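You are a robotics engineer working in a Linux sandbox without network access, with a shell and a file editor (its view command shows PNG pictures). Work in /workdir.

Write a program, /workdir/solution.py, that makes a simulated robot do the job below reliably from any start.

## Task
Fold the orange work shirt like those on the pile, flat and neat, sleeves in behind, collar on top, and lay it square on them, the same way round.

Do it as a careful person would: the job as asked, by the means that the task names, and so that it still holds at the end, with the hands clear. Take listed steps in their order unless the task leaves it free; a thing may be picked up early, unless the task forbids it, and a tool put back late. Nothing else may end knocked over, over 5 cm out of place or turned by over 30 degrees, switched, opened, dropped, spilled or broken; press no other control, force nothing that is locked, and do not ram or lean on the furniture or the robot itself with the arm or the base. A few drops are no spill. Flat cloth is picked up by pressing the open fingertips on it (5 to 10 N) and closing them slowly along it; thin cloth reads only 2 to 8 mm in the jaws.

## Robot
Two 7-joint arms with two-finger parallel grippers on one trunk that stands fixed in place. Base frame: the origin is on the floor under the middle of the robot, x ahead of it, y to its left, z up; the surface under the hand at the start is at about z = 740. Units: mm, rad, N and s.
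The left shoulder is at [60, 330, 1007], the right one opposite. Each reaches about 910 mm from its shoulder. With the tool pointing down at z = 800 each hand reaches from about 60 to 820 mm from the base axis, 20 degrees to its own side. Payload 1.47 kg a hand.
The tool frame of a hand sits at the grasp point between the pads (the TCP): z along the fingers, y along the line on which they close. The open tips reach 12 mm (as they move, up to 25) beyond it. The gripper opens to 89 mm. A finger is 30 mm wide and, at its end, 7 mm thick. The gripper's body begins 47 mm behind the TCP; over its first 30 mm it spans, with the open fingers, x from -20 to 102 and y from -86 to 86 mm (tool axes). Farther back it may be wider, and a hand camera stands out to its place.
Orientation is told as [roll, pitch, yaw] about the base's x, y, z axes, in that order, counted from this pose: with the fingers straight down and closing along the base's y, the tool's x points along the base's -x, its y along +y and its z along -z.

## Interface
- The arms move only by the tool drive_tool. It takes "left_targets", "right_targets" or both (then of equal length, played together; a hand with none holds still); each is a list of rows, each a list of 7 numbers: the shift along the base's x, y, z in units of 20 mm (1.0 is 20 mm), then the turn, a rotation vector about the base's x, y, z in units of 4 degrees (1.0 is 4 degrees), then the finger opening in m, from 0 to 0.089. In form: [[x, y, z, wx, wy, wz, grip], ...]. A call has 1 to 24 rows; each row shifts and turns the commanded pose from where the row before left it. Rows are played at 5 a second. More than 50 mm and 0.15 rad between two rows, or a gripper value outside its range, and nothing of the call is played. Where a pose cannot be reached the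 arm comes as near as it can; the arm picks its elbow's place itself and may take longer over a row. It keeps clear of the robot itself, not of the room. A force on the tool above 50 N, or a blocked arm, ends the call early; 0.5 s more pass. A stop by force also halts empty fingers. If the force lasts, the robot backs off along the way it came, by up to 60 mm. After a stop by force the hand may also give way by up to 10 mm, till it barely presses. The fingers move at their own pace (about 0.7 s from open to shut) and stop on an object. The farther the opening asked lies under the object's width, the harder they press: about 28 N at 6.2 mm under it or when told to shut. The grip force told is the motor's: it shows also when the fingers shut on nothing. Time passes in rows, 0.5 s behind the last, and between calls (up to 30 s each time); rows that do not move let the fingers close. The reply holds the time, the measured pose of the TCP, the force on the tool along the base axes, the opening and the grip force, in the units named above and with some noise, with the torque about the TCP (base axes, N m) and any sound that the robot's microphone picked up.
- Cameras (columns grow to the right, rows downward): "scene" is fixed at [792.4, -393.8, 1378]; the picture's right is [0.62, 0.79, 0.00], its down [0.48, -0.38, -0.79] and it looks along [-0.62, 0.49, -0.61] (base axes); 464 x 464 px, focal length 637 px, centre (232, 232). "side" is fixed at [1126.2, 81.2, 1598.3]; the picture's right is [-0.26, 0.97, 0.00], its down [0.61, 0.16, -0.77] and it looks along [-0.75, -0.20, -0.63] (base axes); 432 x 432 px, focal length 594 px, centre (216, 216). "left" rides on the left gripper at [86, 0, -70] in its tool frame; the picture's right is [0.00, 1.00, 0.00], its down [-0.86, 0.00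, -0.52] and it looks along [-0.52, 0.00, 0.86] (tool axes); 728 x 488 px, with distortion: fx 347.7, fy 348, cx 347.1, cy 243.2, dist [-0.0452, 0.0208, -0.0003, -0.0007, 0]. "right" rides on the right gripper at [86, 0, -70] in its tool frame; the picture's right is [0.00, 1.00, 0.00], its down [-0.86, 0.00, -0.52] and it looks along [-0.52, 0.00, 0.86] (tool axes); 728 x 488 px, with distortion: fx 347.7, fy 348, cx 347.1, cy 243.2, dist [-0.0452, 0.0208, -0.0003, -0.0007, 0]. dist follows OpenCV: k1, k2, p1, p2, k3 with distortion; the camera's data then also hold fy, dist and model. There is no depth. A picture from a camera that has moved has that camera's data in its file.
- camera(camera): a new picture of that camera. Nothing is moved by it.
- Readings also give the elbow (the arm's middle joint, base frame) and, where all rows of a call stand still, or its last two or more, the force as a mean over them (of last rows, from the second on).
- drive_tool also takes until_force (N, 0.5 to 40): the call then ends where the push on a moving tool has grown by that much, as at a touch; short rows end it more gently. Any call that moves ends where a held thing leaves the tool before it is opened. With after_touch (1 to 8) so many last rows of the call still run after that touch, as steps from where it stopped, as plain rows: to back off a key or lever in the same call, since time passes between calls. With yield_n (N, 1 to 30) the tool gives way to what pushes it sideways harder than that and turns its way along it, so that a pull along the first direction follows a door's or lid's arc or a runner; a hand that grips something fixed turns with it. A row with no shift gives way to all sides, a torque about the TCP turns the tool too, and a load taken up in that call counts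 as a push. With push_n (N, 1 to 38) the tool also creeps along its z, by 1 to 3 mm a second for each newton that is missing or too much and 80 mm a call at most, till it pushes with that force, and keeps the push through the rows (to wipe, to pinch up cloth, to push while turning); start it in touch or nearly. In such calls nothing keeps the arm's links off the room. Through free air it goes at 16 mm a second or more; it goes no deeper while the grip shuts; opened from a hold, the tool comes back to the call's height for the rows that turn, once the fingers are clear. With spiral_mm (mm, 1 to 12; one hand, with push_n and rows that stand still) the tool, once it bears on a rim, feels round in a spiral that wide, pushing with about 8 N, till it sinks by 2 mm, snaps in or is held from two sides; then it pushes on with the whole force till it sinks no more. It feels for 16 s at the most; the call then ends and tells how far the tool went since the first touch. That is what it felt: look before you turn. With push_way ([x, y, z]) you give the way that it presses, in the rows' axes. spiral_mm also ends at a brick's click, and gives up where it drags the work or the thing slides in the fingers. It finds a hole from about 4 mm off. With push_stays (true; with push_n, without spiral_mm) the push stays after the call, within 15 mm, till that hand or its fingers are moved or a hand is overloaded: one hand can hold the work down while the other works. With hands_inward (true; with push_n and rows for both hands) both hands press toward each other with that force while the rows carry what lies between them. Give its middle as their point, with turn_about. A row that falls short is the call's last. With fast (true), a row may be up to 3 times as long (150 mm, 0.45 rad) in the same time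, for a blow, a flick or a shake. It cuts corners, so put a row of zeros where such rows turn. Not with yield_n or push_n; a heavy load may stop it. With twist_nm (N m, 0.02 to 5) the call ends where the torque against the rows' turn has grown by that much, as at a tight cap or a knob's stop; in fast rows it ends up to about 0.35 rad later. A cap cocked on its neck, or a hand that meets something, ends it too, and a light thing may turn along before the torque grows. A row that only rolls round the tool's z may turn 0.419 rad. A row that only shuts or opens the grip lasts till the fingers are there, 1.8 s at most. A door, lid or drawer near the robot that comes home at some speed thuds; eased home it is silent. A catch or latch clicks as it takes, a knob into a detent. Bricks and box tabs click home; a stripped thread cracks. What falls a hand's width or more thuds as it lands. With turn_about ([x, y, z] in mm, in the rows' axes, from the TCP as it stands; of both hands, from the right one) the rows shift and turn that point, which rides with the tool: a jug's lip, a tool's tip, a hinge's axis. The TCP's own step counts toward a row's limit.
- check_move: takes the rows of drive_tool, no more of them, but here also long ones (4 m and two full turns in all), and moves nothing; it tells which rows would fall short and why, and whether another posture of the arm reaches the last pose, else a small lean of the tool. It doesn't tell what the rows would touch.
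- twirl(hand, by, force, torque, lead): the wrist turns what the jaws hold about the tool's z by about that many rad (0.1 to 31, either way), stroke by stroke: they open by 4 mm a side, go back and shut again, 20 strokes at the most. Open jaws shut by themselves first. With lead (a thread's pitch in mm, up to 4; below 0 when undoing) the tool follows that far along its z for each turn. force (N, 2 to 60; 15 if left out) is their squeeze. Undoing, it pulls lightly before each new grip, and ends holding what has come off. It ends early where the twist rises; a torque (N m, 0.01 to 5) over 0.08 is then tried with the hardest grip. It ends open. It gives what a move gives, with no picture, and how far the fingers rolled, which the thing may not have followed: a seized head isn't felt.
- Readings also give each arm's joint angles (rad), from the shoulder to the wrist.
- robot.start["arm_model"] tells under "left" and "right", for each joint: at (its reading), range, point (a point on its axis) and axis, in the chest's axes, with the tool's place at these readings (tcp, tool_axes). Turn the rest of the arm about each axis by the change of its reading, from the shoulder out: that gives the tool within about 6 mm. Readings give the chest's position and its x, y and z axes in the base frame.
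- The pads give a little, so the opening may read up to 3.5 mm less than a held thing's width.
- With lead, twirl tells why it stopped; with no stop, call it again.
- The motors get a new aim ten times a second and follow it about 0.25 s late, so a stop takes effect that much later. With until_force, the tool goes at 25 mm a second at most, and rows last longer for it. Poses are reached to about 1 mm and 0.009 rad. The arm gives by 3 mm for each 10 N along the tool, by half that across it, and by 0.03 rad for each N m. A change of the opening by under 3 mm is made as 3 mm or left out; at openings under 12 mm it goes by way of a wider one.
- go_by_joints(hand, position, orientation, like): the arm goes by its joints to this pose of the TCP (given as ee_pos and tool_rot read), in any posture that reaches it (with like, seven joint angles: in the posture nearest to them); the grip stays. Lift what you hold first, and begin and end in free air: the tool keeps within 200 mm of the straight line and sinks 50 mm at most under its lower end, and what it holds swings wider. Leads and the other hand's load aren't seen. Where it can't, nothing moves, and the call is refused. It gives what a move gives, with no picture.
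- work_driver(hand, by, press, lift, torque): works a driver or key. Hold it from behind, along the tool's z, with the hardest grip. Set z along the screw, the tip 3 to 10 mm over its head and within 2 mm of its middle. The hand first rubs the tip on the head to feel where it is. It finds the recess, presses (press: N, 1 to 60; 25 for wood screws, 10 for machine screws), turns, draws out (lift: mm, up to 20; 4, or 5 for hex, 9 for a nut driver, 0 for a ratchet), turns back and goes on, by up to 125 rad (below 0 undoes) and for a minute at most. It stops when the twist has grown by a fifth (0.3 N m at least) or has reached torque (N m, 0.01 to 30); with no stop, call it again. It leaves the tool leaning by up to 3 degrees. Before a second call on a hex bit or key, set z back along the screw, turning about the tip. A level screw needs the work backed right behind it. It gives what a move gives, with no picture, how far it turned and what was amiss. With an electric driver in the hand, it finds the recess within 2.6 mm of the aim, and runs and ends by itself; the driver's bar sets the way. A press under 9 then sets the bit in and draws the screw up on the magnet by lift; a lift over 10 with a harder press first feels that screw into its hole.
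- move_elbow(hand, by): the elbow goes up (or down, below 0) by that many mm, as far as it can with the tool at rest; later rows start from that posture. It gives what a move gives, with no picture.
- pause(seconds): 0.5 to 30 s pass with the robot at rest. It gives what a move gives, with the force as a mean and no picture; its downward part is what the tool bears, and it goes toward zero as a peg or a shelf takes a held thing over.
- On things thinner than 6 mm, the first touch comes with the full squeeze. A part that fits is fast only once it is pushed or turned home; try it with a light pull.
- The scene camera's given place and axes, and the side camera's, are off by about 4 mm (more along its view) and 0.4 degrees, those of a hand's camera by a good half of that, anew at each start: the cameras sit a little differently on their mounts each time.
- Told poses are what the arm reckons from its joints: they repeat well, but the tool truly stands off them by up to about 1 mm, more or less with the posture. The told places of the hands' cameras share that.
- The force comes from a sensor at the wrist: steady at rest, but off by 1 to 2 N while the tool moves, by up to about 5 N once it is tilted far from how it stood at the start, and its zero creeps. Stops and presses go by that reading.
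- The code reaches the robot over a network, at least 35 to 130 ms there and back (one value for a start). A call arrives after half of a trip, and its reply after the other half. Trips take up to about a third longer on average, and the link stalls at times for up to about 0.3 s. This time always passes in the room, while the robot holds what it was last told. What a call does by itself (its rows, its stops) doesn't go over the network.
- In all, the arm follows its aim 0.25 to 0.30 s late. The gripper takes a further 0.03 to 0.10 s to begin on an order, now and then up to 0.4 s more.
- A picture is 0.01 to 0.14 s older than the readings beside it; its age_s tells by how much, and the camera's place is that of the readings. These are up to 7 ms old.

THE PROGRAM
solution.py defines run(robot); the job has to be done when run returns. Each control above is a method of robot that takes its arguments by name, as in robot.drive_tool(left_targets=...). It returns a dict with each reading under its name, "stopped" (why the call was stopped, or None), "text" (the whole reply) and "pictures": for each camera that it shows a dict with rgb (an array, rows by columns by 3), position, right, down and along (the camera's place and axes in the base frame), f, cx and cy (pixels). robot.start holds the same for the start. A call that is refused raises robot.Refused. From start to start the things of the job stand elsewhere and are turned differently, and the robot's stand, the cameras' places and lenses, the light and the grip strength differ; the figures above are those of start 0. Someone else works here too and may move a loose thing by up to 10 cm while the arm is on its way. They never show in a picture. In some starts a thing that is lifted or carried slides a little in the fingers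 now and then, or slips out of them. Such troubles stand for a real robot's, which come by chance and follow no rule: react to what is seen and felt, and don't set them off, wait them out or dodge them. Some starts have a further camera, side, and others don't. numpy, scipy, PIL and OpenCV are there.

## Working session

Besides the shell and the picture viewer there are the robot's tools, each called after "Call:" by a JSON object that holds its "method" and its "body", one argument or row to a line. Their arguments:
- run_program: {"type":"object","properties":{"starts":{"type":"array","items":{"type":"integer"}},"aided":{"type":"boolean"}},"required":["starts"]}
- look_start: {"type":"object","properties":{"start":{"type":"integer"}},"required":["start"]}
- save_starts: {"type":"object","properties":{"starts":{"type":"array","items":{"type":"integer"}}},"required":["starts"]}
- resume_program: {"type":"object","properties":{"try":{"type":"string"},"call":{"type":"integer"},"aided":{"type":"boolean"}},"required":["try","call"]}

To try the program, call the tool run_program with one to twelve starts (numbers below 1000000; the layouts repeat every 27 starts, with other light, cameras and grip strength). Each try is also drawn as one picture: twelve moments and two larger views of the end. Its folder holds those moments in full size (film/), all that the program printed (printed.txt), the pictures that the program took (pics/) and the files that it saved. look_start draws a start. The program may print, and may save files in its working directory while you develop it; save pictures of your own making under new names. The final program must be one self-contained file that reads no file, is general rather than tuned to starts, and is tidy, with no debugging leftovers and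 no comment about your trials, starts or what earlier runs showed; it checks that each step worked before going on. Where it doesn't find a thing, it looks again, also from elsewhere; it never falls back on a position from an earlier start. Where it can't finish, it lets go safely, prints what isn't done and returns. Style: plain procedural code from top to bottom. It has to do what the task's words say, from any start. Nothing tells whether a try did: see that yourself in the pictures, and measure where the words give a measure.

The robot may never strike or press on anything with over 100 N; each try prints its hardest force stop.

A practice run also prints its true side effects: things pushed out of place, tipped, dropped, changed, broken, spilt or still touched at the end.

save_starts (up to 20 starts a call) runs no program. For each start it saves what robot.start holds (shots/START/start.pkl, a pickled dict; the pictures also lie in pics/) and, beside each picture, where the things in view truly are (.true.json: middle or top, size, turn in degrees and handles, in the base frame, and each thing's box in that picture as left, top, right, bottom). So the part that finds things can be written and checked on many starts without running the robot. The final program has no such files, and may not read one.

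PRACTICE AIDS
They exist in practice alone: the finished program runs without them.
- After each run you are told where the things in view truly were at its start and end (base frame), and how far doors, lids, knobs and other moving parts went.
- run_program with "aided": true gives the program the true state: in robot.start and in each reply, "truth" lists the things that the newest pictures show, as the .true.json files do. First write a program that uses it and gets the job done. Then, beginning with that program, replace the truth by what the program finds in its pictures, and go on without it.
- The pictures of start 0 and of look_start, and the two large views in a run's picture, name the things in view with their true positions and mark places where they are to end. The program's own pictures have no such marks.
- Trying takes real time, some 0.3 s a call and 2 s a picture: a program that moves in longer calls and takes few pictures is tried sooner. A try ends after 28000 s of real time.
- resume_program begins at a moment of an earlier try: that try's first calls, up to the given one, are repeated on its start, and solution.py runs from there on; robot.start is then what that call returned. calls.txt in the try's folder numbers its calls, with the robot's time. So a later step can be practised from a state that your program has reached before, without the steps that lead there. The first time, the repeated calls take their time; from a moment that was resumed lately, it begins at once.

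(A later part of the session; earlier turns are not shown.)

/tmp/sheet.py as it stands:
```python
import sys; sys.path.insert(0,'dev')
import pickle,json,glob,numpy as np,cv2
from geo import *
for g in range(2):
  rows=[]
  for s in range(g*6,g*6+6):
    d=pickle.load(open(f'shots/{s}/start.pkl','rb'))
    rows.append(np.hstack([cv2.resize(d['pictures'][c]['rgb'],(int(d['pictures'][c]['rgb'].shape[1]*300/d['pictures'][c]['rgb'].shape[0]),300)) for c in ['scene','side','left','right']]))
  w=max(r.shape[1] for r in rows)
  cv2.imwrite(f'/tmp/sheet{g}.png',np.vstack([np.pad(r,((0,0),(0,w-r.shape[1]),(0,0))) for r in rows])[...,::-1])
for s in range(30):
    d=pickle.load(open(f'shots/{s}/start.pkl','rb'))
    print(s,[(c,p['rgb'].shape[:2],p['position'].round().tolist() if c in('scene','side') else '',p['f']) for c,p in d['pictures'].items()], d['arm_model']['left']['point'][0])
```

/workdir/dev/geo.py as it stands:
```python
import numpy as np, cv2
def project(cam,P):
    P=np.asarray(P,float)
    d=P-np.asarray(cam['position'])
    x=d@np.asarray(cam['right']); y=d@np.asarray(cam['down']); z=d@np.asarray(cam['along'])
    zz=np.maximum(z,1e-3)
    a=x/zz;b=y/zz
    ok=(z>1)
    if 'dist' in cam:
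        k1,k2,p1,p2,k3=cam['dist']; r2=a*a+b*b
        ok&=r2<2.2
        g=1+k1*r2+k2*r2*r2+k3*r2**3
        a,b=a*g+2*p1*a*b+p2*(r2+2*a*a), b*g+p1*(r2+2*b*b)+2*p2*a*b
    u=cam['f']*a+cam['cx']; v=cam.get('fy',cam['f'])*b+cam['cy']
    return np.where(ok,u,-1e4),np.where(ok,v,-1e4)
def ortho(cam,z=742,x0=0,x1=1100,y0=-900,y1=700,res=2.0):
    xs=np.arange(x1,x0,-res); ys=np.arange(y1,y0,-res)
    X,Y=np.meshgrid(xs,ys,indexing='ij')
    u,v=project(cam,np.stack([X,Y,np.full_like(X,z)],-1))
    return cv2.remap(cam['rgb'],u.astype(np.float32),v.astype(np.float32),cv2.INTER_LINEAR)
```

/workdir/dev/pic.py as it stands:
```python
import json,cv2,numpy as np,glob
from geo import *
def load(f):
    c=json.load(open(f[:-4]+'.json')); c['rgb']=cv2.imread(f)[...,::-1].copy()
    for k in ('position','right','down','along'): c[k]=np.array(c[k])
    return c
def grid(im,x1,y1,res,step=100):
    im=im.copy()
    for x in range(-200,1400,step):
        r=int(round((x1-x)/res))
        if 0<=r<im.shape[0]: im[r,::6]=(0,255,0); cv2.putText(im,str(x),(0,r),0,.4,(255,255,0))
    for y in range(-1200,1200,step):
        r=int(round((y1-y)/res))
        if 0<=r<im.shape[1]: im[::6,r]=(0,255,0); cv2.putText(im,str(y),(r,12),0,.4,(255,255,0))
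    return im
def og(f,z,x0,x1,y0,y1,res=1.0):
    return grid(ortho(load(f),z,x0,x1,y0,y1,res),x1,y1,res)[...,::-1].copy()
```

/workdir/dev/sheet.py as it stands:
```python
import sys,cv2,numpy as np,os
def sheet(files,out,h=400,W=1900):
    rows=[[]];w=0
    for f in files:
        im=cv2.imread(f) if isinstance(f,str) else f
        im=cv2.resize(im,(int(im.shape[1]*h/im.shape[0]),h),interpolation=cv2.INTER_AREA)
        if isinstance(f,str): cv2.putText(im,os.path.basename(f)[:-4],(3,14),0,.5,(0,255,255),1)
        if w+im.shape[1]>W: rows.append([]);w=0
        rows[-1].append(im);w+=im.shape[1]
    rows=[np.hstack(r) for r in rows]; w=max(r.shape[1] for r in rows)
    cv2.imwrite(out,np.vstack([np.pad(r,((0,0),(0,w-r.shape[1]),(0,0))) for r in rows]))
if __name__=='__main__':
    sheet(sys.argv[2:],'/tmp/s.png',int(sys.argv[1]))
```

View /tmp/s.png

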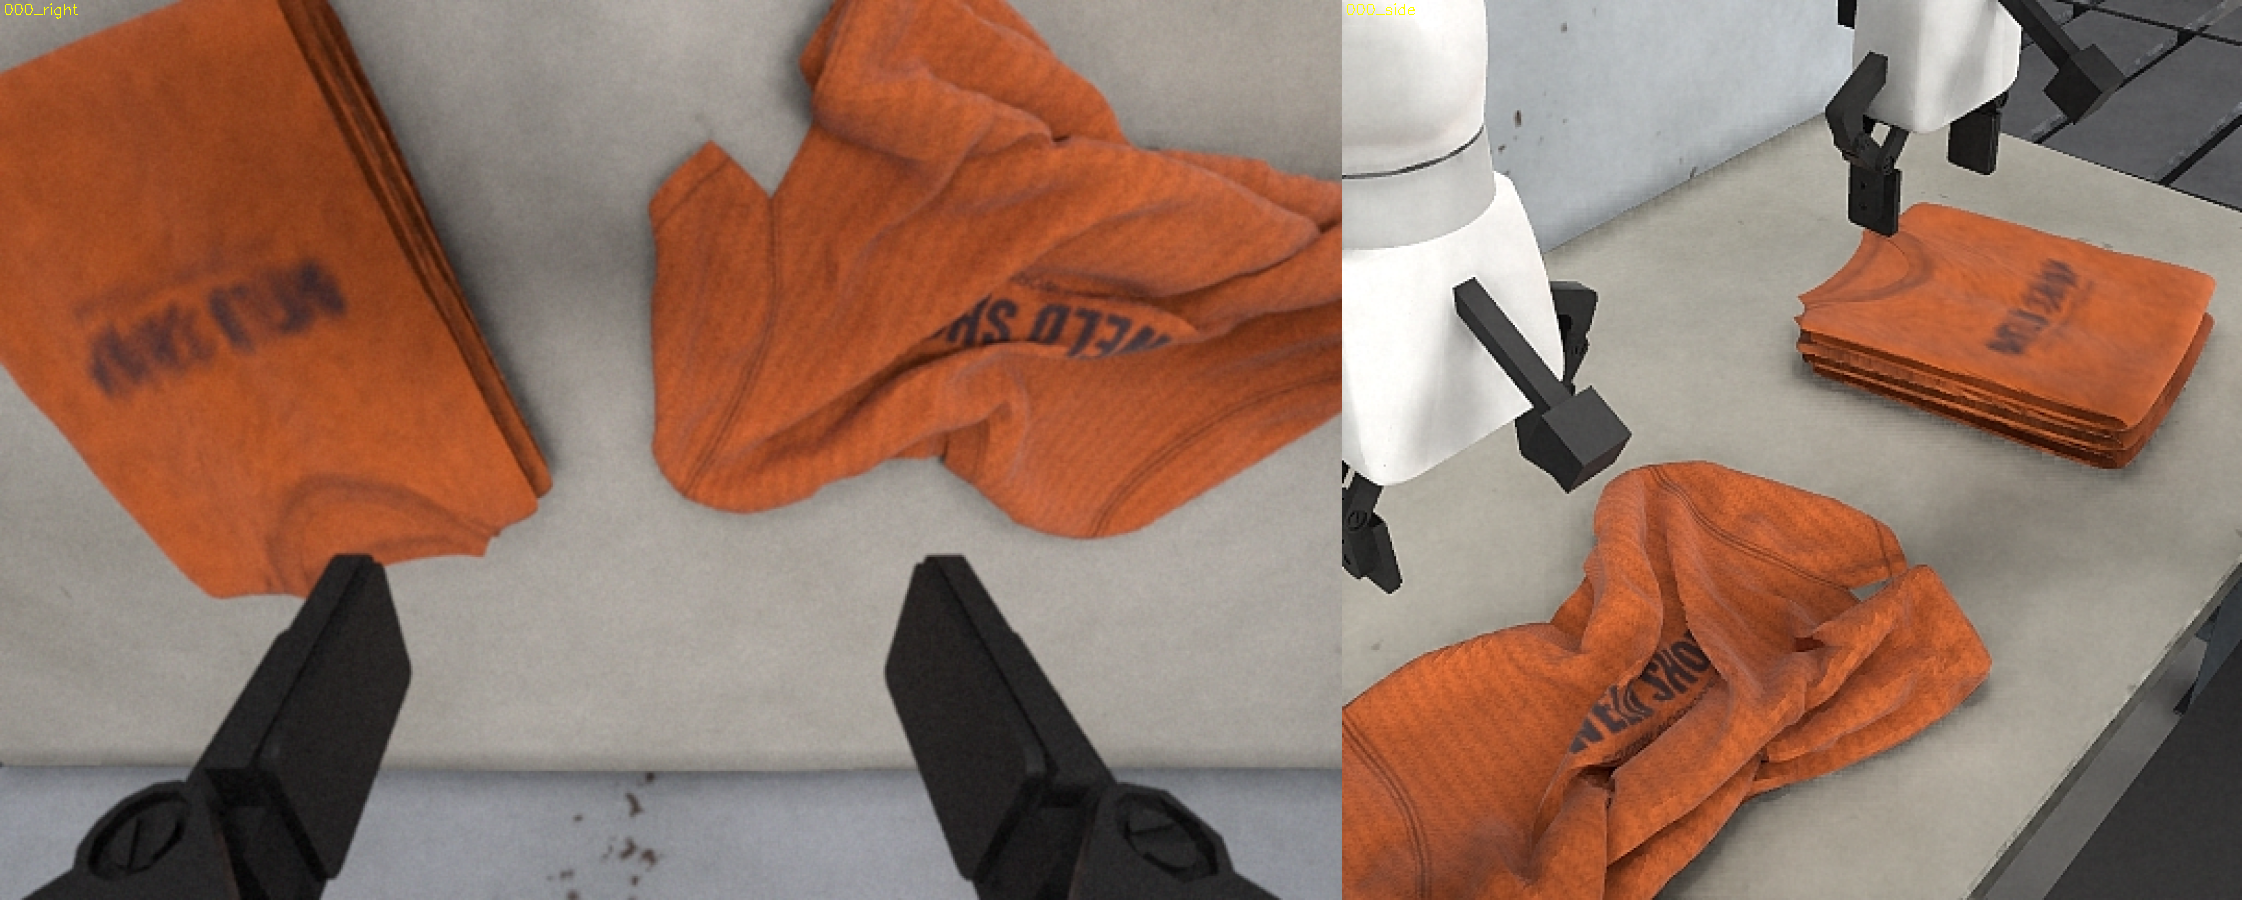

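```bash
cd /workdir; cat > dev/lib.py <<'E'
import time
import cv2
import numpy as np
from scipy import ndimage
from scipy.spatial.transform import Rotation as Rot

HANDS = ("left", "right")
TABLE = 740.0
OPEN = 0.089
RES = 2.0
X_MAX, Y_MAX = 1100.0, 900.0
SHAPE = (550, 1000)

state = {}


def unit(v):
    v = np.asarray(v, float)
    return v / np.linalg.norm(v)


def heading(deg):
    return np.array([np.cos(np.radians(deg)), np.sin(np.radians(deg))])


def angle_of(v):
    return np.degrees(np.arctan2(v[1], v[0]))


def perp(v):
    return np.array([-v[1], v[0]])


def tool(yaw=0.0, tilt=0.0, toward=0.0):
    lean = Rot.from_rotvec(np.radians(tilt) * np.append(-perp(heading(toward)), 0.0))
    return lean * Rot.from_euler("z", 180 + yaw, degrees=True)


def pose(hand):
    r = state["reply"]
    return np.array(r[hand + "_ee_pos"], float), Rot.from_euler("xyz", r[hand + "_tool_rot"])


def play(paths, **options):
    count = len(next(iter(paths.values())))
    for first in range(0, count, 24):
        targets = {}
        for hand, path in paths.items():
            p, r = pose(hand)
            rows = []
            for q, s, grip in path[first:first + 24]:
                turn = np.degrees((s * r.inv()).as_rotvec())
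                rows.append([float(v) for v in (*(q - p) / 20, *turn / 4, grip)])
                p, r = q, s
                state["grip"][hand] = grip
            targets[hand + "_targets"] = rows
        state["reply"] = state["robot"].drive_tool(**targets, **options)
        if state["reply"]["stopped"]:
            print("STOP", state["reply"]["stopped"][:150])
            return False
    return True


def travel(*legs, step=45.0, turn=7.5, rest=0, **options):
    """legs: dicts hand -> (position, rotation, grip); None or missing keeps the value."""
    hands = [h for h in HANDS if any(h in leg for leg in legs)]
    now = {h: (*pose(h), state["grip"][h]) for h in hands}
    paths = {h: [] for h in hands}
    for leg in legs:
        goal = {}
        for h in hands:
            given = (*leg.get(h, ()), None, None, None)
            goal[h] = [now[h][k] if given[k] is None else given[k] for k in range(3)]
            goal[h][0] = np.asarray(goal[h][0], float)
        count = max(max(np.linalg.norm(goal[h][0] - now[h][0]) / leg.get("step", step),
                        np.degrees((goal[h][1] * now[h][1].inv()).magnitude()) / turn) for h in hands)
        count = max(int(np.ceil(count)), leg.get("rows", 1))
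        for h in hands:
            (p, r, _), (q, s, grip) = now[h], goal[h]
            w = (s * r.inv()).as_rotvec()
            paths[h] += [(p + (q - p) * k / count, Rot.from_rotvec(w * k / count) * r, grip)
                         for k in range(1, count + 1)]
        now = goal
    for h in hands:
        paths[h] += [paths[h][-1]] * rest
    return play(paths, **options)


def at(xy, z):
    return np.array([xy[0], xy[1], z], float)


def project(cam, points):
    d = points - np.asarray(cam["position"])
    depth = d @ np.asarray(cam["along"])
    a = d @ np.asarray(cam["right"]) / np.maximum(depth, 1.0)
    b = d @ np.asarray(cam["down"]) / np.maximum(depth, 1.0)
    r2 = a * a + b * b
    k1, k2, p1, p2, k3 = cam.get("dist", np.zeros(5))
    g = 1 + r2 * (k1 + r2 * (k2 + r2 * k3))
    u = cam["f"] * (a * g + 2 * p1 * a * b + p2 * (r2 + 2 * a * a)) + cam["cx"]
    v = cam.get("fy", cam["f"]) * (b * g + p1 * (r2 + 2 * b * b) + 2 * p2 * a * b) + cam["cy"]
    bad = (depth < 1) | (r2 > 2.2)
    return np.where(bad, -9, u).astype(np.float32), np.where(bad, -9, v).astype(np.float32)


def to_xy(rows, cols):
    return np.stack([X_MAX - RES * np.asarray(rows), Y_MAX - RES * np.asarray(cols)], -1)


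def to_cell(xy):
    xy = np.asarray(xy)
    return (np.clip(np.round((X_MAX - xy[..., 0]) / RES).astype(int), 0, SHAPE[0] - 1),
            np.clip(np.round((Y_MAX - xy[..., 1]) / RES).astype(int), 0, SHAPE[1] - 1))


GRID = to_xy(*np.indices(SHAPE)).astype(np.float32)


def clear_of_fingers(cam):
    mask = np.ones(cam["rgb"].shape[:2], np.uint8)
    for polygon in ([(178, 296), (216, 296), (236, 366), (200, 488), (10, 488), (60, 428), (104, 412)],
                    [(524, 296), (488, 296), (468, 366), (506, 488), (700, 488), (646, 428), (600, 412)]):
        cv2.fillPoly(mask, [np.array(polygon)], 0)
    return mask


def orange(rgb):
    r, g, b = np.moveaxis(rgb.astype(np.float32), -1, 0)
    return (r - b > 0.48 * r) & (r - g > 0.22 * r) & (r > 45)


def top_view(cams, z):
    rgb = np.zeros((*SHAPE, 3), np.uint8)
    best = np.full(SHAPE, np.inf, np.float32)
    points = np.dstack([GRID, np.full(SHAPE, z, np.float32)])
    for cam in cams:
        u, v = project(cam, points)
        seen = cv2.remap(clear_of_fingers(cam), u, v, cv2.INTER_NEAREST) > 0
        slant = np.linalg.norm(GRID - cam["position"][:2], axis=-1) / (cam["position"][2] - z)
        take = seen & (slant < best)
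        rgb[take] = cv2.remap(cam["rgb"], u, v, cv2.INTER_LINEAR, borderMode=cv2.BORDER_REPLICATE)[take]
        best[take] = slant[take]
    return rgb, np.isfinite(best)


def blobs(rgb):
    mask = ndimage.binary_opening(ndimage.binary_fill_holes(orange(rgb)), iterations=1)
    labels, count = ndimage.label(mask)
    found = [labels == k for k in range(1, count + 1)]
    return [m for m in found if m.sum() * RES ** 2 > 20000]


def outline(mask):
    contour = max(cv2.findContours(mask.astype(np.uint8), cv2.RETR_EXTERNAL, cv2.CHAIN_APPROX_NONE)[0], key=len)
    return to_xy(contour[:, 0, 1], contour[:, 0, 0])


def picture(name):
    r = state["robot"].camera(camera=name)
    state["truth"] = r.get("truth")
    return r["pictures"][name]


def find_shoulders(mask):
    edge = outline(mask)
    hull = cv2.convexHull(edge.astype(np.float32))[:, 0].astype(float)
    middle = edge.mean(0)
    best = None
    for a, b in zip(hull, np.roll(hull, -1, 0)):
        length = np.linalg.norm(b - a)
        out = perp(unit(b - a))
        out *= np.sign(out @ (a - middle))
        if out[0] > 0.5 and (best is None or length > best[0]):
            best = (length, out)
    out = best[1]
    points = {}
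    for hand, side in (("left", 1), ("right", -1)):
        way = unit(out + side * 0.75 * perp(out))
        reach = edge @ way
        points[hand] = edge[reach > reach.max() - 3].mean(0) - 24 * way
    return points, out


def pinch(spots, opening=0.045, force=7.0, surface=TABLE):
    """spots: hand -> (xy, rotation)"""
    travel({h: (at(xy, surface + 90), r, opening) for h, (xy, r) in spots.items()},
           {h: (at(xy, surface + 32),) for h, (xy, r) in spots.items()} | {"step": 30})
    closing = [opening] + list(np.arange(opening - 0.011, 0.006, -0.011)) + [0.0, 0.0]
    play({h: [(*pose(h), g) for g in closing] for h in spots}, push_n=force)
    brief("pinch")


# ---- development aids
def init(robot):
    s = robot.start
    state.update(robot=robot, reply=s, t0=time.time(),
                 grip={h: 0.0 if s[h + "_grip_force"] > 5 else min(OPEN, round(s[h + "_width"]) / 1000) for h in HANDS})


def brief(tag=""):
    r = state["reply"]
    print(tag, "t=%.1f real=%.0f" % (r["time_s"], time.time() - state["t0"]),
          *["%s %s F%s w%.1f" % (h[0], np.round(r[h + "_ee_pos"]).astype(int).tolist(), r[h + "_force"], r[h + "_width"]) for h in HANDS])


def tell(tag=""):
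    for t in state.get("truth") or []:
        if t["name"] == "orange work shirt":
            print("  truth", tag, "own", np.array(t["own_corners"]).astype(int).tolist(), "neck", t.get("neck"), "top", t["top_z"], "open", t.get("lies_open"))


def peek(tag="", cams=("scene",)):
    for c in cams:
        try:
            picture(c)
        except state["robot"].Refused:
            pass
    brief(tag)
    tell()


def home():
    for hand, side in (("left", 1), ("right", -1)):
        state["reply"] = state["robot"].go_by_joints(
            hand=hand, position=[450, side * 250, 1300], orientation=tool(0, 31).as_euler("xyz").tolist(),
            like=[0.29, -0.49, 0, 1.73, -0.15, 1.38, 0.28])


def survey(name, yl=250, yr=-100, x=420, z=1300):
    travel({"left": ([x, yl, z], tool(0, 31), OPEN), "right": ([x, yr, z], tool(0, 31), OPEN)})
    cams = [picture(h) for h in HANDS]
    rgb, seen = top_view(cams, TABLE + 5)
    cv2.imwrite("top_%s.png" % name, rgb[..., ::-1])
    brief(name)
    tell()
    return rgb
E
cat > dev/e3.py <<'E'
def run(robot):
    init(robot)
    variant = "A" if robot.start["left_ee_pos"][0] > 437 else "S"
    home()
    rgb = survey("0", 250, -250, 450)
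    shirt = max(blobs(rgb), key=lambda m: GRID[m][:, 1].mean())
    pts, out = find_shoulders(shirt)
    print(variant, pts, out)
    yaw = angle_of(out)
    pinch({h: (pts[h], tool(yaw)) for h in HANDS})
    def both(c, z, ang, span, tilt):
        return {h: (at(np.array(c) + s * span / 2 * perp(heading(ang)), z), tool(ang, tilt, ang)) for h, s in (("left", 1), ("right", -1))}
    c = (pts["left"] + pts["right"]) / 2
    span = np.linalg.norm(pts["left"] - pts["right"])
    if variant == "S":
        travel(both(c + [-60, 0], 1000, yaw / 2, span + 20, 10), both([400, 150], 1400, 0, span + 40, 35))
        peek("hang", ("scene", "side"))
        travel(both([330, 130], 1350, 0, span + 40, 35), both([500, 130], 1150, 0, span + 40, 20), both([520, 160], 960, 10, span + 40, 10),
               both([640, 260], 780, 25, span + 40, 15))
    else:
        travel(both(c + [0, 0], 1000, yaw / 2, span + 20, 20), both([700, 30], 1400, 0, span + 40, 60))
        peek("hang", ("scene", "side"))
        travel(both([830, 30], 1350, 0, span + 40, 72), both([560, 30], 1050, 0, span + 40, 45), both([280, 30], 790, 0, span + 40, 10))
    peek("laid", ("scene", "side"))
    travel({h: (None, None, 0.05) for h in HANDS} | {"rows": 3}, {h: (pose(h)[0] + [0, 0, 120],) for h in HANDS})
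    survey("1")
E
cat dev/lib.py dev/e3.py > solution.py; cd dev; python3 -c "
from lib import *; from pic import load; from sheet import sheet
import glob
ims=[]
for run in glob.glob('../runs/005_*'):
    fs=sorted(glob.glob(run+'/pics/*.png'))[4:]
    t=time.time();rgb,seen=top_view([load(f) for f in fs[:2]],745)
    bl=blobs(rgb); sh=max(bl,key=lambda m: GRID[m][:,1].mean()); pts,out=find_shoulders(sh); print(time.time()-t,pts,angle_of(out),np.linalg.norm(pts['left']-pts['right']))
    for m in bl: rgb[to_cell(outline(m))]=(0,255,0)
    for p in pts.values(): cv2.circle(rgb,tuple(int(v) for v in to_cell(p)[::-1]),4,(0,0,255),-1)
    ims.append(rgb[...,::-1].copy())
sheet(ims,'/tmp/s.png',520)
"
```

```text
0.16290903091430664 {'left': array([610.93122673, 210.41118554]), 'right': array([ 691.58154221, -108.89763358])} 14.237280465761083 329.3365988722283
0.1244969367980957 {'left': array([543.9719464 ,  44.54953972]), 'right': array([ 588.19179103, -277.15018643])} 7.674479516893931 324.7246656210439
0.1222689151763916 {'left': array([697.53563781, 231.03037978]), 'right': array([ 719.63145086, -106.82570596])} 3.576334374997351 338.57784869322614
0.14711451530456543 {'left': array([581.08073211, 103.35528062]), 'right': array([ 751.4877653 , -182.92620607])} 31.313543270189722 333.1600915201478
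```

View /tmp/s.png

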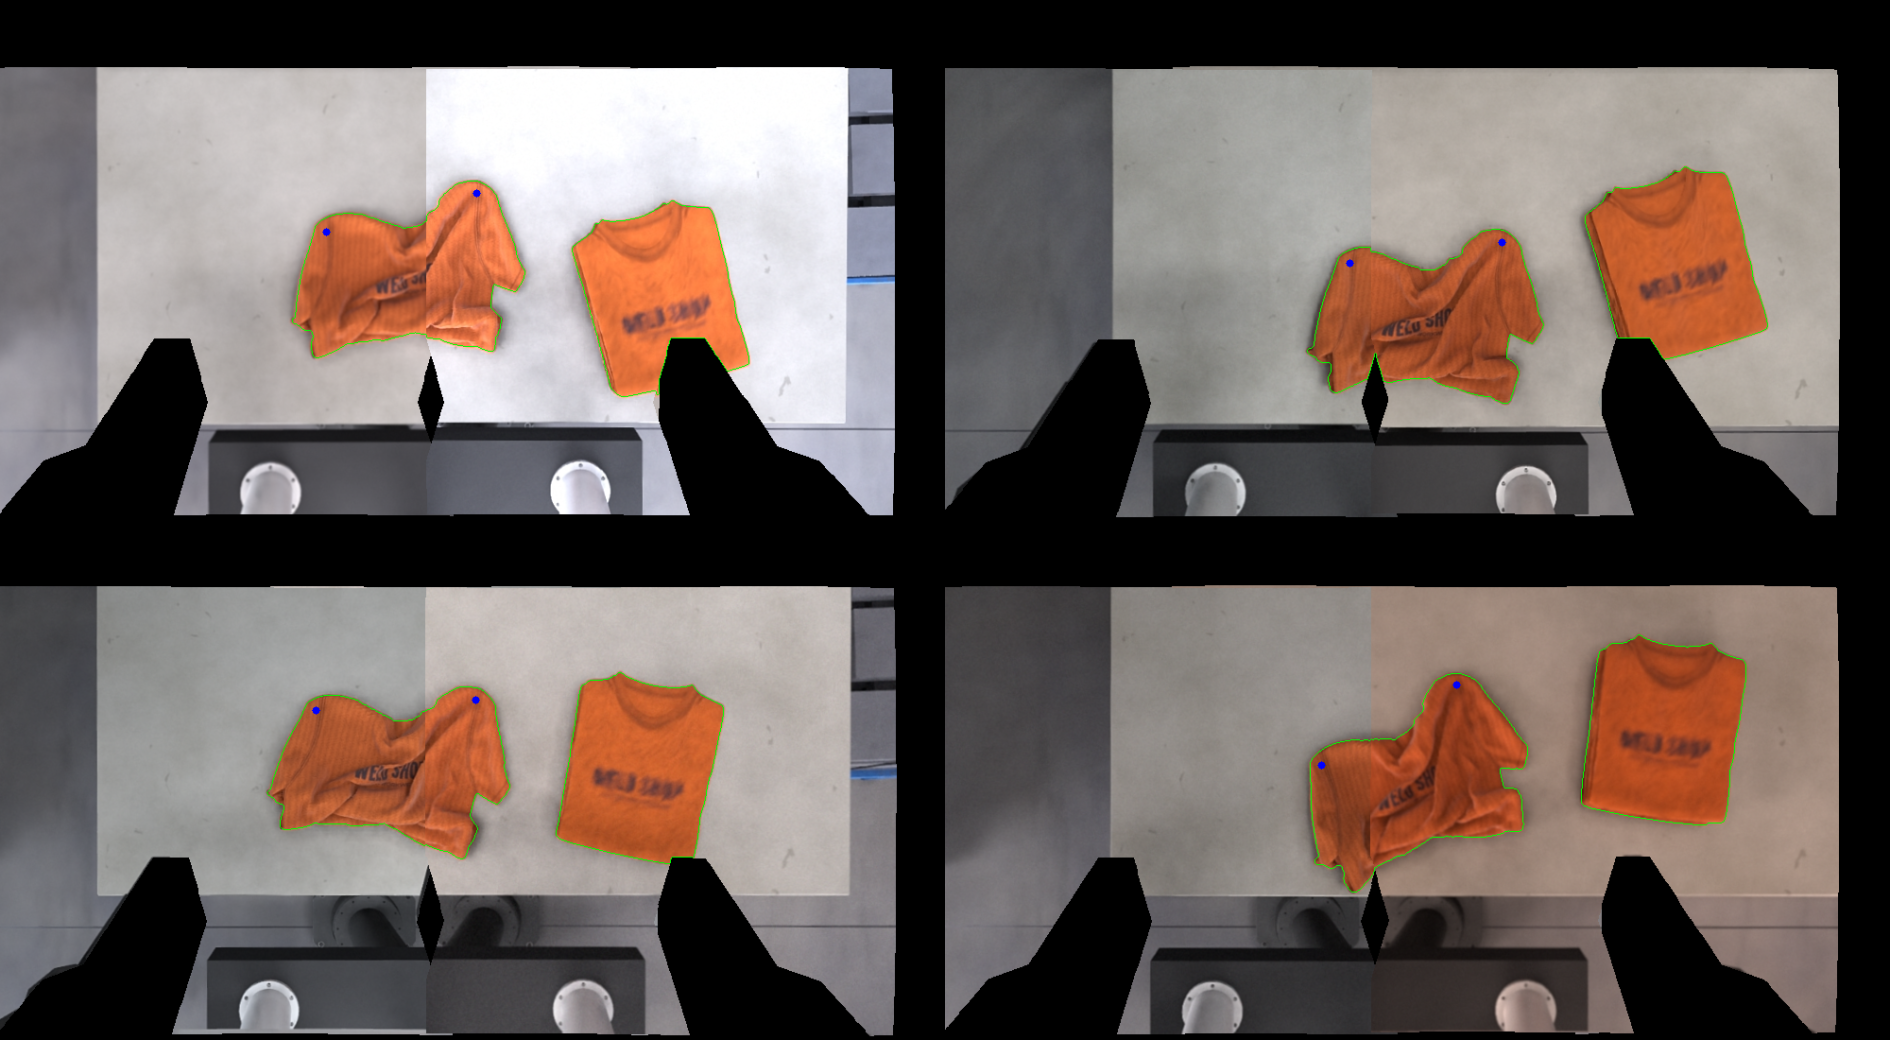

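Call:
{"method": "run_program", "body": {
  "starts": [17,7],
  "aided": true
}}

```text
start 17: the program ran to its end; ended at 36 s after 17 calls; force stops 0; side effects: none; picture: runs/006_start17/film.png
truly, at the start (base frame, mm): orange work shirt middle [488.0, 48.0, 759.0], its own corners (two of the hem, then the upper outer ends) [[419.0, 288.0, 742.0], [396.0, -158.0, 745.0], [567.0, -135.0, 741.0], [516.0, 246.0, 741.0]], the middle of its top edge [594.0, 22.0, 742.0], 37% lying open; folded orange work shirt middle [473.0, -483.0, 789.0], turned -75.0 degrees; folded orange work shirt middle [479.0, -478.0, 769.0], turned -74.0 degrees; folded orange work shirt middle [476.0, -482.0, 749.0], turned -77.0 degrees
truly, at the end (base frame, mm): orange work shirt middle [466.0, 36.0, 747.0], its own corners (two of the hem, then the upper outer ends) [[734.0, 290.0, 742.0], [681.0, -183.0, 742.0], [373.0, -230.0, 762.0], [365.0, 216.0, 752.0]], the middle of its top edge [345.0, 23.0, 746.0], 68% lying open
0 t=8.6 real=13 l [450, 250, 1300] F[-0.2, 0.3, 0.2] w88.8 r [450, -250, 1300] F[0.0, 0.3, 0.0] w88.8
  truth  own [[419, 288, 742], [396, -158, 745], [567, -135, 741], [516, 246, 741]] neck [594.0, 22.0, 742.0] top 806.0 open 0.37
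A {'left': array([611.49924251, 211.1461231 ]), 'right': array([ 692.01791224, -108.72635834])} [0.96970551 0.24427696]
pinch t=21.1 real=161 l [613, 210, 769] F[-0.3, 0.1, 7.0] w4.0 r [694, -107, 768] F[-0.4, -0.1, 6.9] w4.0
hang t=25.7 real=224 l [699, 215, 1393] F[0.1, 0.0, -0.6] w4.0 r [698, -156, 1394] F[0.1, 1.5, -1.1] w3.6
  truth  own [[680, 286, 796], [642, -181, 783], [760, -167, 1230], [766, 238, 1270]] neck [768.0, 22.0, 1347.0] top 1409.0 open 0.17
laid t=31.1 real=276 l [279, 216, 790] F[0.0, -0.1, 0.0] w4.0 r [280, -155, 790] F[0.5, 0.6, 0.0] w3.6
  truth  own [[734, 290, 742], [681, -183, 742], [375, -224, 762], [364, 216, 752]] neck [344.0, 23.0, 746.0] top 785.0 open 0.68
1 t=36.1 real=300 l [421, 250, 1301] F[-0.3, 0.1, 0.1] w88.4 r [420, -100, 1300] F[0.1, 0.7, -0.1] w88.8
  truth  own [[734, 290, 742], [681, -183, 742], [373, -230, 762], [365, 216, 752]] neck [345.0, 23.0, 746.0] top 784.0 open 0.68

start 7: the program ran to its end; ended at 38 s after 17 calls; force stops 0; side effects: none; picture: runs/006_start7/film.png
truly, at the start (base frame, mm): orange work shirt middle [491.0, -19.0, 759.0], its own corners (two of the hem, then the upper outer ends) [[394.0, 212.0, 742.0], [425.0, -234.0, 745.0], [592.0, -190.0, 741.0], [495.0, 181.0, 741.0]], the middle of its top edge [600.0, -32.0, 742.0], 37% lying open; folded orange work shirt middle [459.0, -523.0, 789.0], turned -94.0 degrees; folded orange work shirt middle [472.0, -521.0, 769.0], turned -93.0 degrees; folded orange work shirt middle [465.0, -530.0, 749.0], turned -95.0 degrees
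truly, at the end (base frame, mm): orange work shirt middle [499.0, 178.0, 752.0], its own corners (two of the hem, then the upper outer ends) [[352.0, 368.0, 742.0], [389.0, -101.0, 741.0], [643.0, -33.0, 741.0], [516.0, 357.0, 760.0]], the middle of its top edge [687.0, 265.0, 741.0], 56% lying open
0 t=8.8 real=17 l [450, 249, 1300] F[0.3, 0.3, 0.3] w88.8 r [450, -251, 1300] F[-0.2, 0.1, -0.2] w88.8
  truth  own [[394, 212, 742], [425, -234, 745], [592, -190, 741], [495, 181, 741]] neck [600.0, -32.0, 742.0] top 806.0 open 0.37
S {'left': array([594.07865735, 163.97528976]), 'right': array([ 708.5377308 , -146.40128706])} [0.93632918 0.35112344]
pinch t=20.7 real=134 l [596, 163, 768] F[0.3, 0.1, 5.9] w4.3 r [710, -145, 769] F[-1.2, 0.1, 7.3] w4.1
hang t=24.9 real=193 l [398, 336, 1396] F[0.5, 0.1, 0.0] w4.1 r [398, -36, 1395] F[0.1, -0.6, -0.8] w3.6
  truth  own [[380, 381, 794], [376, -85, 787], [406, -81, 1221], [422, 310, 1267]] neck [464.0, 138.0, 1328.0] top 1402.0 open 0.16
laid t=29.8 real=248 l [561, 429, 780] F[0.2, 0.3, 0.5] w4.1 r [718, 93, 784] F[0.3, 0.9, 1.2] w4.1
  truth  own [[352, 368, 742], [389, -101, 741], [646, -29, 741], [518, 361, 762]] neck [686.0, 265.0, 741.0] top 807.0 open 0.55
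1 t=37.3 real=267 l [420, 250, 1300] F[0.4, 0.1, 0.5] w88.3 r [421, -99, 1300] F[-0.1, -0.2, -0.2] w88.8
  truth  own [[352, 368, 742], [389, -101, 741], [643, -33, 741], [516, 357, 760]] neck [687.0, 265.0, 741.0] top 806.0 open 0.56
```

```bash
cd /workdir; ls runs/006*/ runs/006*/pics | tr '\n' ' '
```

```text
runs/006_start17/: calls.txt film film.png pics printed.txt solution.py top_0.png top_1.png  runs/006_start17/pics: 000_left.json 000_left.png 000_right.json 000_right.png 000_scene.json 000_scene.png 000_side.json 000_side.png 005_left.json 005_left.png 006_right.json 006_right.png 012_scene.json 012_scene.png 013_side.json 013_side.png 016_scene.json 016_scene.png 017_side.json 017_side.png 020_left.json 020_left.png 022_right.json 022_right.png  runs/006_start7/: calls.txt film film.png pics printed.txt solution.py top_0.png top_1.png  runs/006_start7/pics: 000_left.json 000_left.png 000_right.json 000_right.png 000_scene.json 000_scene.png 000_side.json 000_side.png 005_left.json 005_left.png 006_right.json 006_right.png 012_scene.json 012_scene.png 013_side.json 013_side.png 015_scene.json 015_scene.png 016_side.json 016_side.png 020_left.json 020_left.png 021_right.json 021_right.png 
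```

```bash
cd /workdir; cat > dev/show.py <<'E'
import sys,glob,cv2,numpy as np
sys.path.insert(0,'/workdir/dev')
from sheet import sheet
from pic import grid
def top(f,x0=150,x1=950,y0=-450,y1=650,s=2):
    im=cv2.imread(f)[int((1100-x1)/2):int((1100-x0)/2),int((900-y1)/2):int((900-y0)/2)]
    im=cv2.resize(im,None,fx=s,fy=s,interpolation=cv2.INTER_CUBIC)
    im=grid(im[...,::-1],x1,y1,2/s)[...,::-1].copy()
    cv2.putText(im,f.split('runs/')[-1],(40,35),0,.6,(255,0,0),2)
    return im
if __name__=='__main__':
    h=int(sys.argv[1]); ims=[]; box=dict()
    for f in sys.argv[2:]:
        if f.startswith('box='): box=dict(zip(('x0','x1','y0','y1'),map(int,f[4:].split(',')))); continue
        ims.append(top(f,**box) if '/top_' in f else f)
    sheet(ims,'/tmp/s.png',h)
E
python3 dev/show.py 460 runs/006_start17/top_1.png runs/006_start17/pics/01[237]_s*.png runs/006_start7/top_1.png runs/006_start7/pics/01[256]_s*.png; cat runs/006_start17/calls.txt | tr '\n' ';'
```

```text
1 4.0 s go_by_joints;2 7.8 s go_by_joints;3 8.6 s drive_tool;4 8.7 s camera;5 8.8 s camera;6 13.3 s drive_tool;7 21.1 s drive_tool;8 25.7 s drive_tool;9 25.8 s camera;10 25.9 s camera;11 31.1 s drive_tool;12 31.1 s camera;13 31.2 s camera;14 33.4 s drive_tool;15 36.1 s drive_tool;16 36.1 s camera;17 36.2 s camera;
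```

View /tmp/s.png

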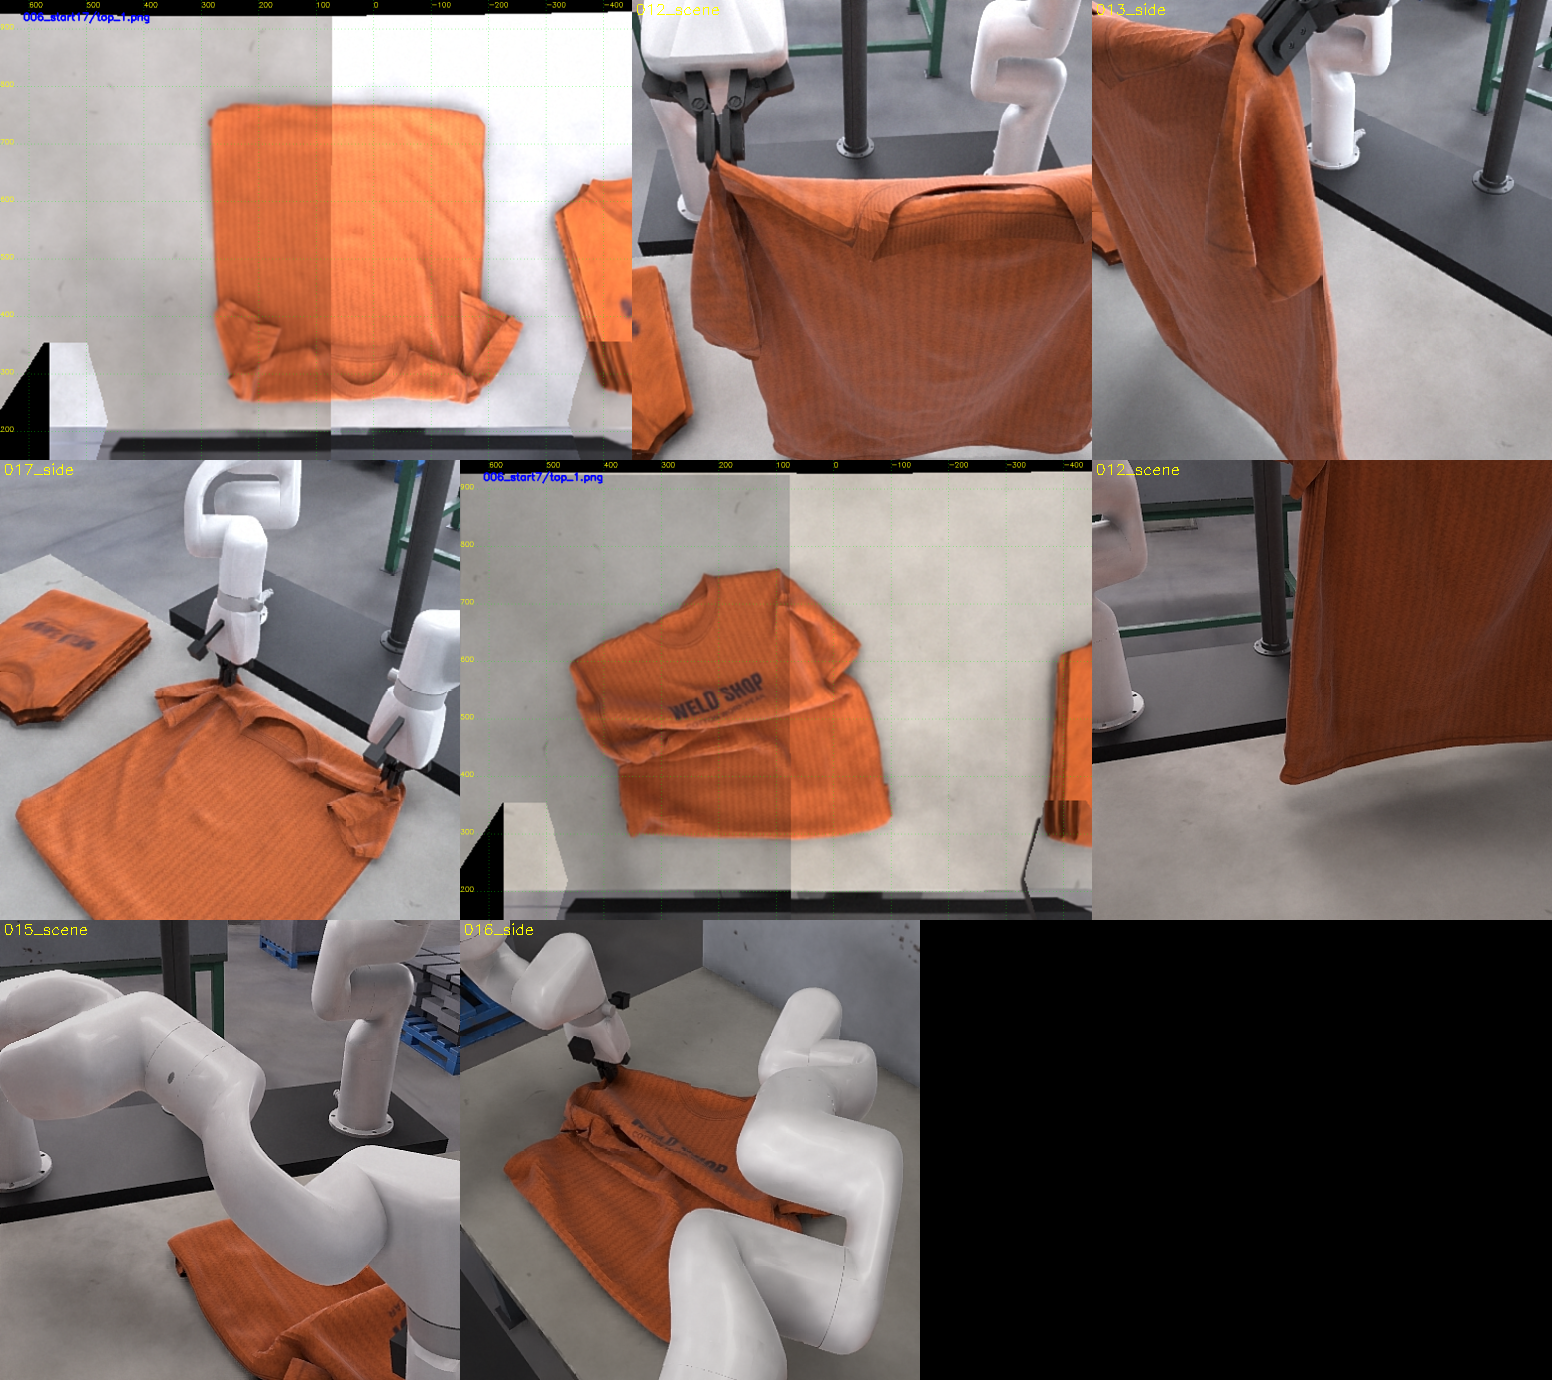

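```bash
cd /workdir; cat > dev/e4.py <<'E'
def run(robot):
    init(robot)
    home()
    def go(L,R,tag):
        travel({"left":L,"right":R})
        e=[np.round(pose(h)[0]-np.array(t[0])).astype(int).tolist()+[round(np.degrees((pose(h)[1]*t[1].inv()).magnitude()))] for h,t in (("left",L),("right",R))]
        r=state["reply"]
        print(tag,'t=%.1f'%r['time_s'],'err',e,np.round(r['left_joint angles'],1).tolist(),np.round(r['right_joint angles'],1).tolist(), r['text'].split('\n')[-1][:200] if 'chest axes' not in r['text'].split('\n')[-1] else '')
    # collar end of the strip at the left
    go(([570,300,1100],tool(90,0)),([330,200,1050],tool(90,25,90)),'pre')
    go(([570,440,900],tool(90,10,90)),([330,440,880],tool(90,35,80)),'above')
    go(([570,440,775],tool(90,10,90)),([330,440,775],tool(90,35,80)),'grip')
    picture('scene'); picture('side')
    go(([570,330,1000],tool(90,0,90)),([330,330,1000],tool(90,30,80)),'lift')
    go(([570,100,1090],tool(90,0,90)),([330,100,1090],tool(90,10,80)),'top')
    go(([570,-120,980],tool(90,10,-60)),([330,-120,980],tool(90,0,80)),'down')
    go(([570,-230,880],tool(90,20,-60)),([330,-230,880],tool(90,0,80)),'end')
    go(([570,-230,880],tool(0,15,-45)),([330,-230,880],tool(0,0,80)),'end0')
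    # over the pile
    go(([400,-150,1180],tool(0,30,-55)),([400,-390,1180],tool(0,0,0)),'carry')
    go(([300,-420,1170],tool(0,50,-70)),([300,-660,1170],tool(0,0,0)),'near')
    go(([540,-390,900],tool(0,55,-55)),([540,-630,900],tool(0,0,0)),'far')
    go(([540,-390,835],tool(0,55,-55)),([540,-630,835],tool(0,0,0)),'far low')
    picture('scene'); picture('side')
    go(([540,-410,835],tool(-55,60,-55)),([540,-630,835],tool(0,0,0)),'far low2')
    go(([400,100,1200],tool(0,20,0)),([400,-400,1200],tool(0,20,0)),'back')
    go(([780,330,1400],tool(0,65,0)),([780,-270,1360],tool(0,65,0)),'S2 far')
    go(([850,330,1370],tool(0,72,0)),([850,-270,1330],tool(0,72,0)),'S2 far2')
    go(([500,330,1050],tool(0,30,0)),([500,-270,1020],tool(0,30,0)),'S2 mid')
    go(([215,380,880],tool(0,0,0)),([240,-220,880],tool(0,0,0)),'S2 near')
    picture('scene'); picture('side')
E
cat dev/lib.py dev/e4.py > solution.py
```

```text
(no output)
```

Call:
{"method": "run_program", "body": {
  "starts": [1]
}}

```text
start 1: the program ran to its end; ended at 57 s after 26 calls; force stops 0; side effects: none; picture: runs/007_start1/film.png
truly, at the start (base frame, mm): orange work shirt middle [405.0, -105.0, 759.0], its own corners (two of the hem, then the upper outer ends) [[354.0, 140.0, 742.0], [298.0, -304.0, 745.0], [471.0, -293.0, 741.0], [448.0, 90.0, 741.0]], the middle of its top edge [509.0, -139.0, 742.0], 37% lying open; folded orange work shirt middle [546.0, -624.0, 789.0], turned -75.0 degrees; folded orange work shirt middle [552.0, -620.0, 769.0], turned -73.0 degrees; folded orange work shirt middle [549.0, -624.0, 749.0], turned -76.0 degrees
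truly, at the end (base frame, mm): orange work shirt middle [405.0, -105.0, 759.0], its own corners (two of the hem, then the upper outer ends) [[354.0, 140.0, 742.0], [298.0, -304.0, 745.0], [471.0, -293.0, 741.0], [448.0, 90.0, 741.0]], the middle of its top edge [509.0, -139.0, 742.0], 37% lying open
pre t=11.3 err [[0, 0, 0, 0], [0, 0, 1, 0]] [0.0, 0.1, 0.1, 1.5, -0.0, 1.5, 1.6] [0.8, 0.1, 0.2, 1.8, 0.3, 0.9, -0.7] 
above t=14.1 err [[-1, 0, 0, 0], [1, 0, 1, 0]] [-0.1, 0.2, -0.1, 2.0, -0.2, 0.9, 1.5] [1.1, 1.0, 0.1, 1.0, 0.0, 0.5, -0.4] 
grip t=15.5 err [[0, 1, 0, 0], [0, 0, 0, 0]] [-0.1, 0.5, -0.1, 2.1, -0.2, 0.6, 1.6] [1.1, 1.2, 0.1, 1.0, 0.0, 0.4, -0.4] 
lift t=18.3 err [[0, 0, 0, 0], [0, 0, -2, 0]] [-0.0, 0.1, 0.0, 1.8, -0.0, 1.2, 1.6] [1.0, 0.5, 0.1, 1.5, 0.1, 0.6, -0.5] 
top t=20.9 err [[1, 1, 0, 0], [0, 1, 0, 0]] [0.3, 0.3, 0.2, 1.3, -0.1, 1.5, 2.0] [0.9, -0.0, 0.1, 1.8, 0.1, 1.2, -0.6] 
down t=23.5 err [[-1, 0, 1, 0], [0, -1, 2, 0]] [0.6, 0.6, 0.2, 1.2, -0.1, 1.2, 2.3] [0.8, -0.4, -0.1, 2.4, -0.0, 1.2, -0.9] 
end t=25.0 err [[0, 0, -1, 0], [0, 0, -1, 0]] [0.7, 0.9, 0.2, 1.1, -0.1, 0.8, 2.4] [0.6, -0.5, -0.3, 2.8, -0.2, 0.9, -1.1] 
end0 t=29.0 err [[0, -1, 1, 0], [0, 0, 1, 1]] [0.6, 1.0, 0.4, 0.9, -0.4, 1.0, 1.0] [0.3, -0.5, 0.1, 2.8, 0.0, 0.9, 0.3] 
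carry t=31.2 err [[0, 1, -2, 0], [1, 0, 0, 0]] [0.3, -0.0, 0.7, 1.6, 0.0, 1.0, 1.0] [0.2, -0.4, -0.3, 1.8, -0.1, 1.7, -0.1] 
near t=34.0 err [[1, 0, 2, 0], [-1, 0, 0, 0]] [0.9, 0.6, 0.6, 1.1, -0.6, 0.7, 1.5] [0.1, -0.3, -0.8, 1.6, -0.2, 1.7, -0.8] 
far t=37.2 err [[-1, -1, 0, 0], [0, -1, 1, 0]] [0.8, 1.2, 0.3, 0.9, -0.8, 0.2, 1.5] [0.1, 0.5, -0.7, 1.7, 0.4, 1.1, -0.8] 
far low t=39.2 err [[1, 1, -1, 0], [0, 1, 0, 0]] [0.8, 1.3, 0.2, 0.8, -0.8, 0.1, 1.6] [0.0, 0.6, -0.7, 1.8, 0.4, 0.9, -0.8] 
far low2 t=41.8 err [[1, 0, 0, 0], [0, 1, 0, 0]] [0.8, 1.5, 0.3, 0.6, -1.0, 0.1, 0.7] [0.0, 0.6, -0.7, 1.8, 0.4, 0.9, -0.8] 
back t=45.6 err [[-2, 0, 0, 0], [-1, 0, 1, 0]] [0.5, -0.4, 0.2, 1.9, -0.2, 1.4, 0.7] [0.3, -0.7, -0.3, 2.0, -0.2, 1.4, 0.0] 
S2 far t=49.3 err [[-1, -2, 1, 0], [0, -2, 3, 0]] [0.1, 0.4, -0.2, 0.9, 0.1, 0.8, -0.0] [0.3, 0.3, -0.3, 1.1, 0.0, 0.6, 0.1] 
S2 far2 t=50.5 err [[1, 1, -2, 0], [0, 0, -1, 0]] [0.1, 0.7, -0.2, 0.6, 0.2, 0.6, -0.1] [0.2, 0.6, -0.3, 0.9, 0.1, 0.4, 0.1] 
S2 mid t=54.2 err [[2, 0, 0, 0], [0, 1, 0, 1]] [0.2, -0.5, -0.2, 2.5, -0.1, 0.6, 0.1] [0.5, -0.5, -0.3, 2.5, -0.4, 0.6, 0.5] 
S2 near t=57.2 err [[0, 0, 0, 0], [1, 2, -2, 0]] [-0.1, -1.3, -0.3, 3.1, -0.3, 1.3, -0.1] [0.6, -0.9, -0.1, 3.0, -0.1, 1.1, 0.6]
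```

```bash
cd /workdir; head -8 runs/007*/printed.txt
```

```text
pre t=11.3 err [[0, 0, 0, 0], [0, 0, 1, 0]] [0.0, 0.1, 0.1, 1.5, -0.0, 1.5, 1.6] [0.8, 0.1, 0.2, 1.8, 0.3, 0.9, -0.7] 
above t=14.1 err [[-1, 0, 0, 0], [1, 0, 1, 0]] [-0.1, 0.2, -0.1, 2.0, -0.2, 0.9, 1.5] [1.1, 1.0, 0.1, 1.0, 0.0, 0.5, -0.4] 
grip t=15.5 err [[0, 1, 0, 0], [0, 0, 0, 0]] [-0.1, 0.5, -0.1, 2.1, -0.2, 0.6, 1.6] [1.1, 1.2, 0.1, 1.0, 0.0, 0.4, -0.4] 
lift t=18.3 err [[0, 0, 0, 0], [0, 0, -2, 0]] [-0.0, 0.1, 0.0, 1.8, -0.0, 1.2, 1.6] [1.0, 0.5, 0.1, 1.5, 0.1, 0.6, -0.5] 
top t=20.9 err [[1, 1, 0, 0], [0, 1, 0, 0]] [0.3, 0.3, 0.2, 1.3, -0.1, 1.5, 2.0] [0.9, -0.0, 0.1, 1.8, 0.1, 1.2, -0.6] 
down t=23.5 err [[-1, 0, 1, 0], [0, -1, 2, 0]] [0.6, 0.6, 0.2, 1.2, -0.1, 1.2, 2.3] [0.8, -0.4, -0.1, 2.4, -0.0, 1.2, -0.9] 
end t=25.0 err [[0, 0, -1, 0], [0, 0, -1, 0]] [0.7, 0.9, 0.2, 1.1, -0.1, 0.8, 2.4] [0.6, -0.5, -0.3, 2.8, -0.2, 0.9, -1.1] 
end0 t=29.0 err [[0, -1, 1, 0], [0, 0, 1, 1]] [0.6, 1.0, 0.4, 0.9, -0.4, 1.0, 1.0] [0.3, -0.5, 0.1, 2.8, 0.0, 0.9, 0.3] 
```

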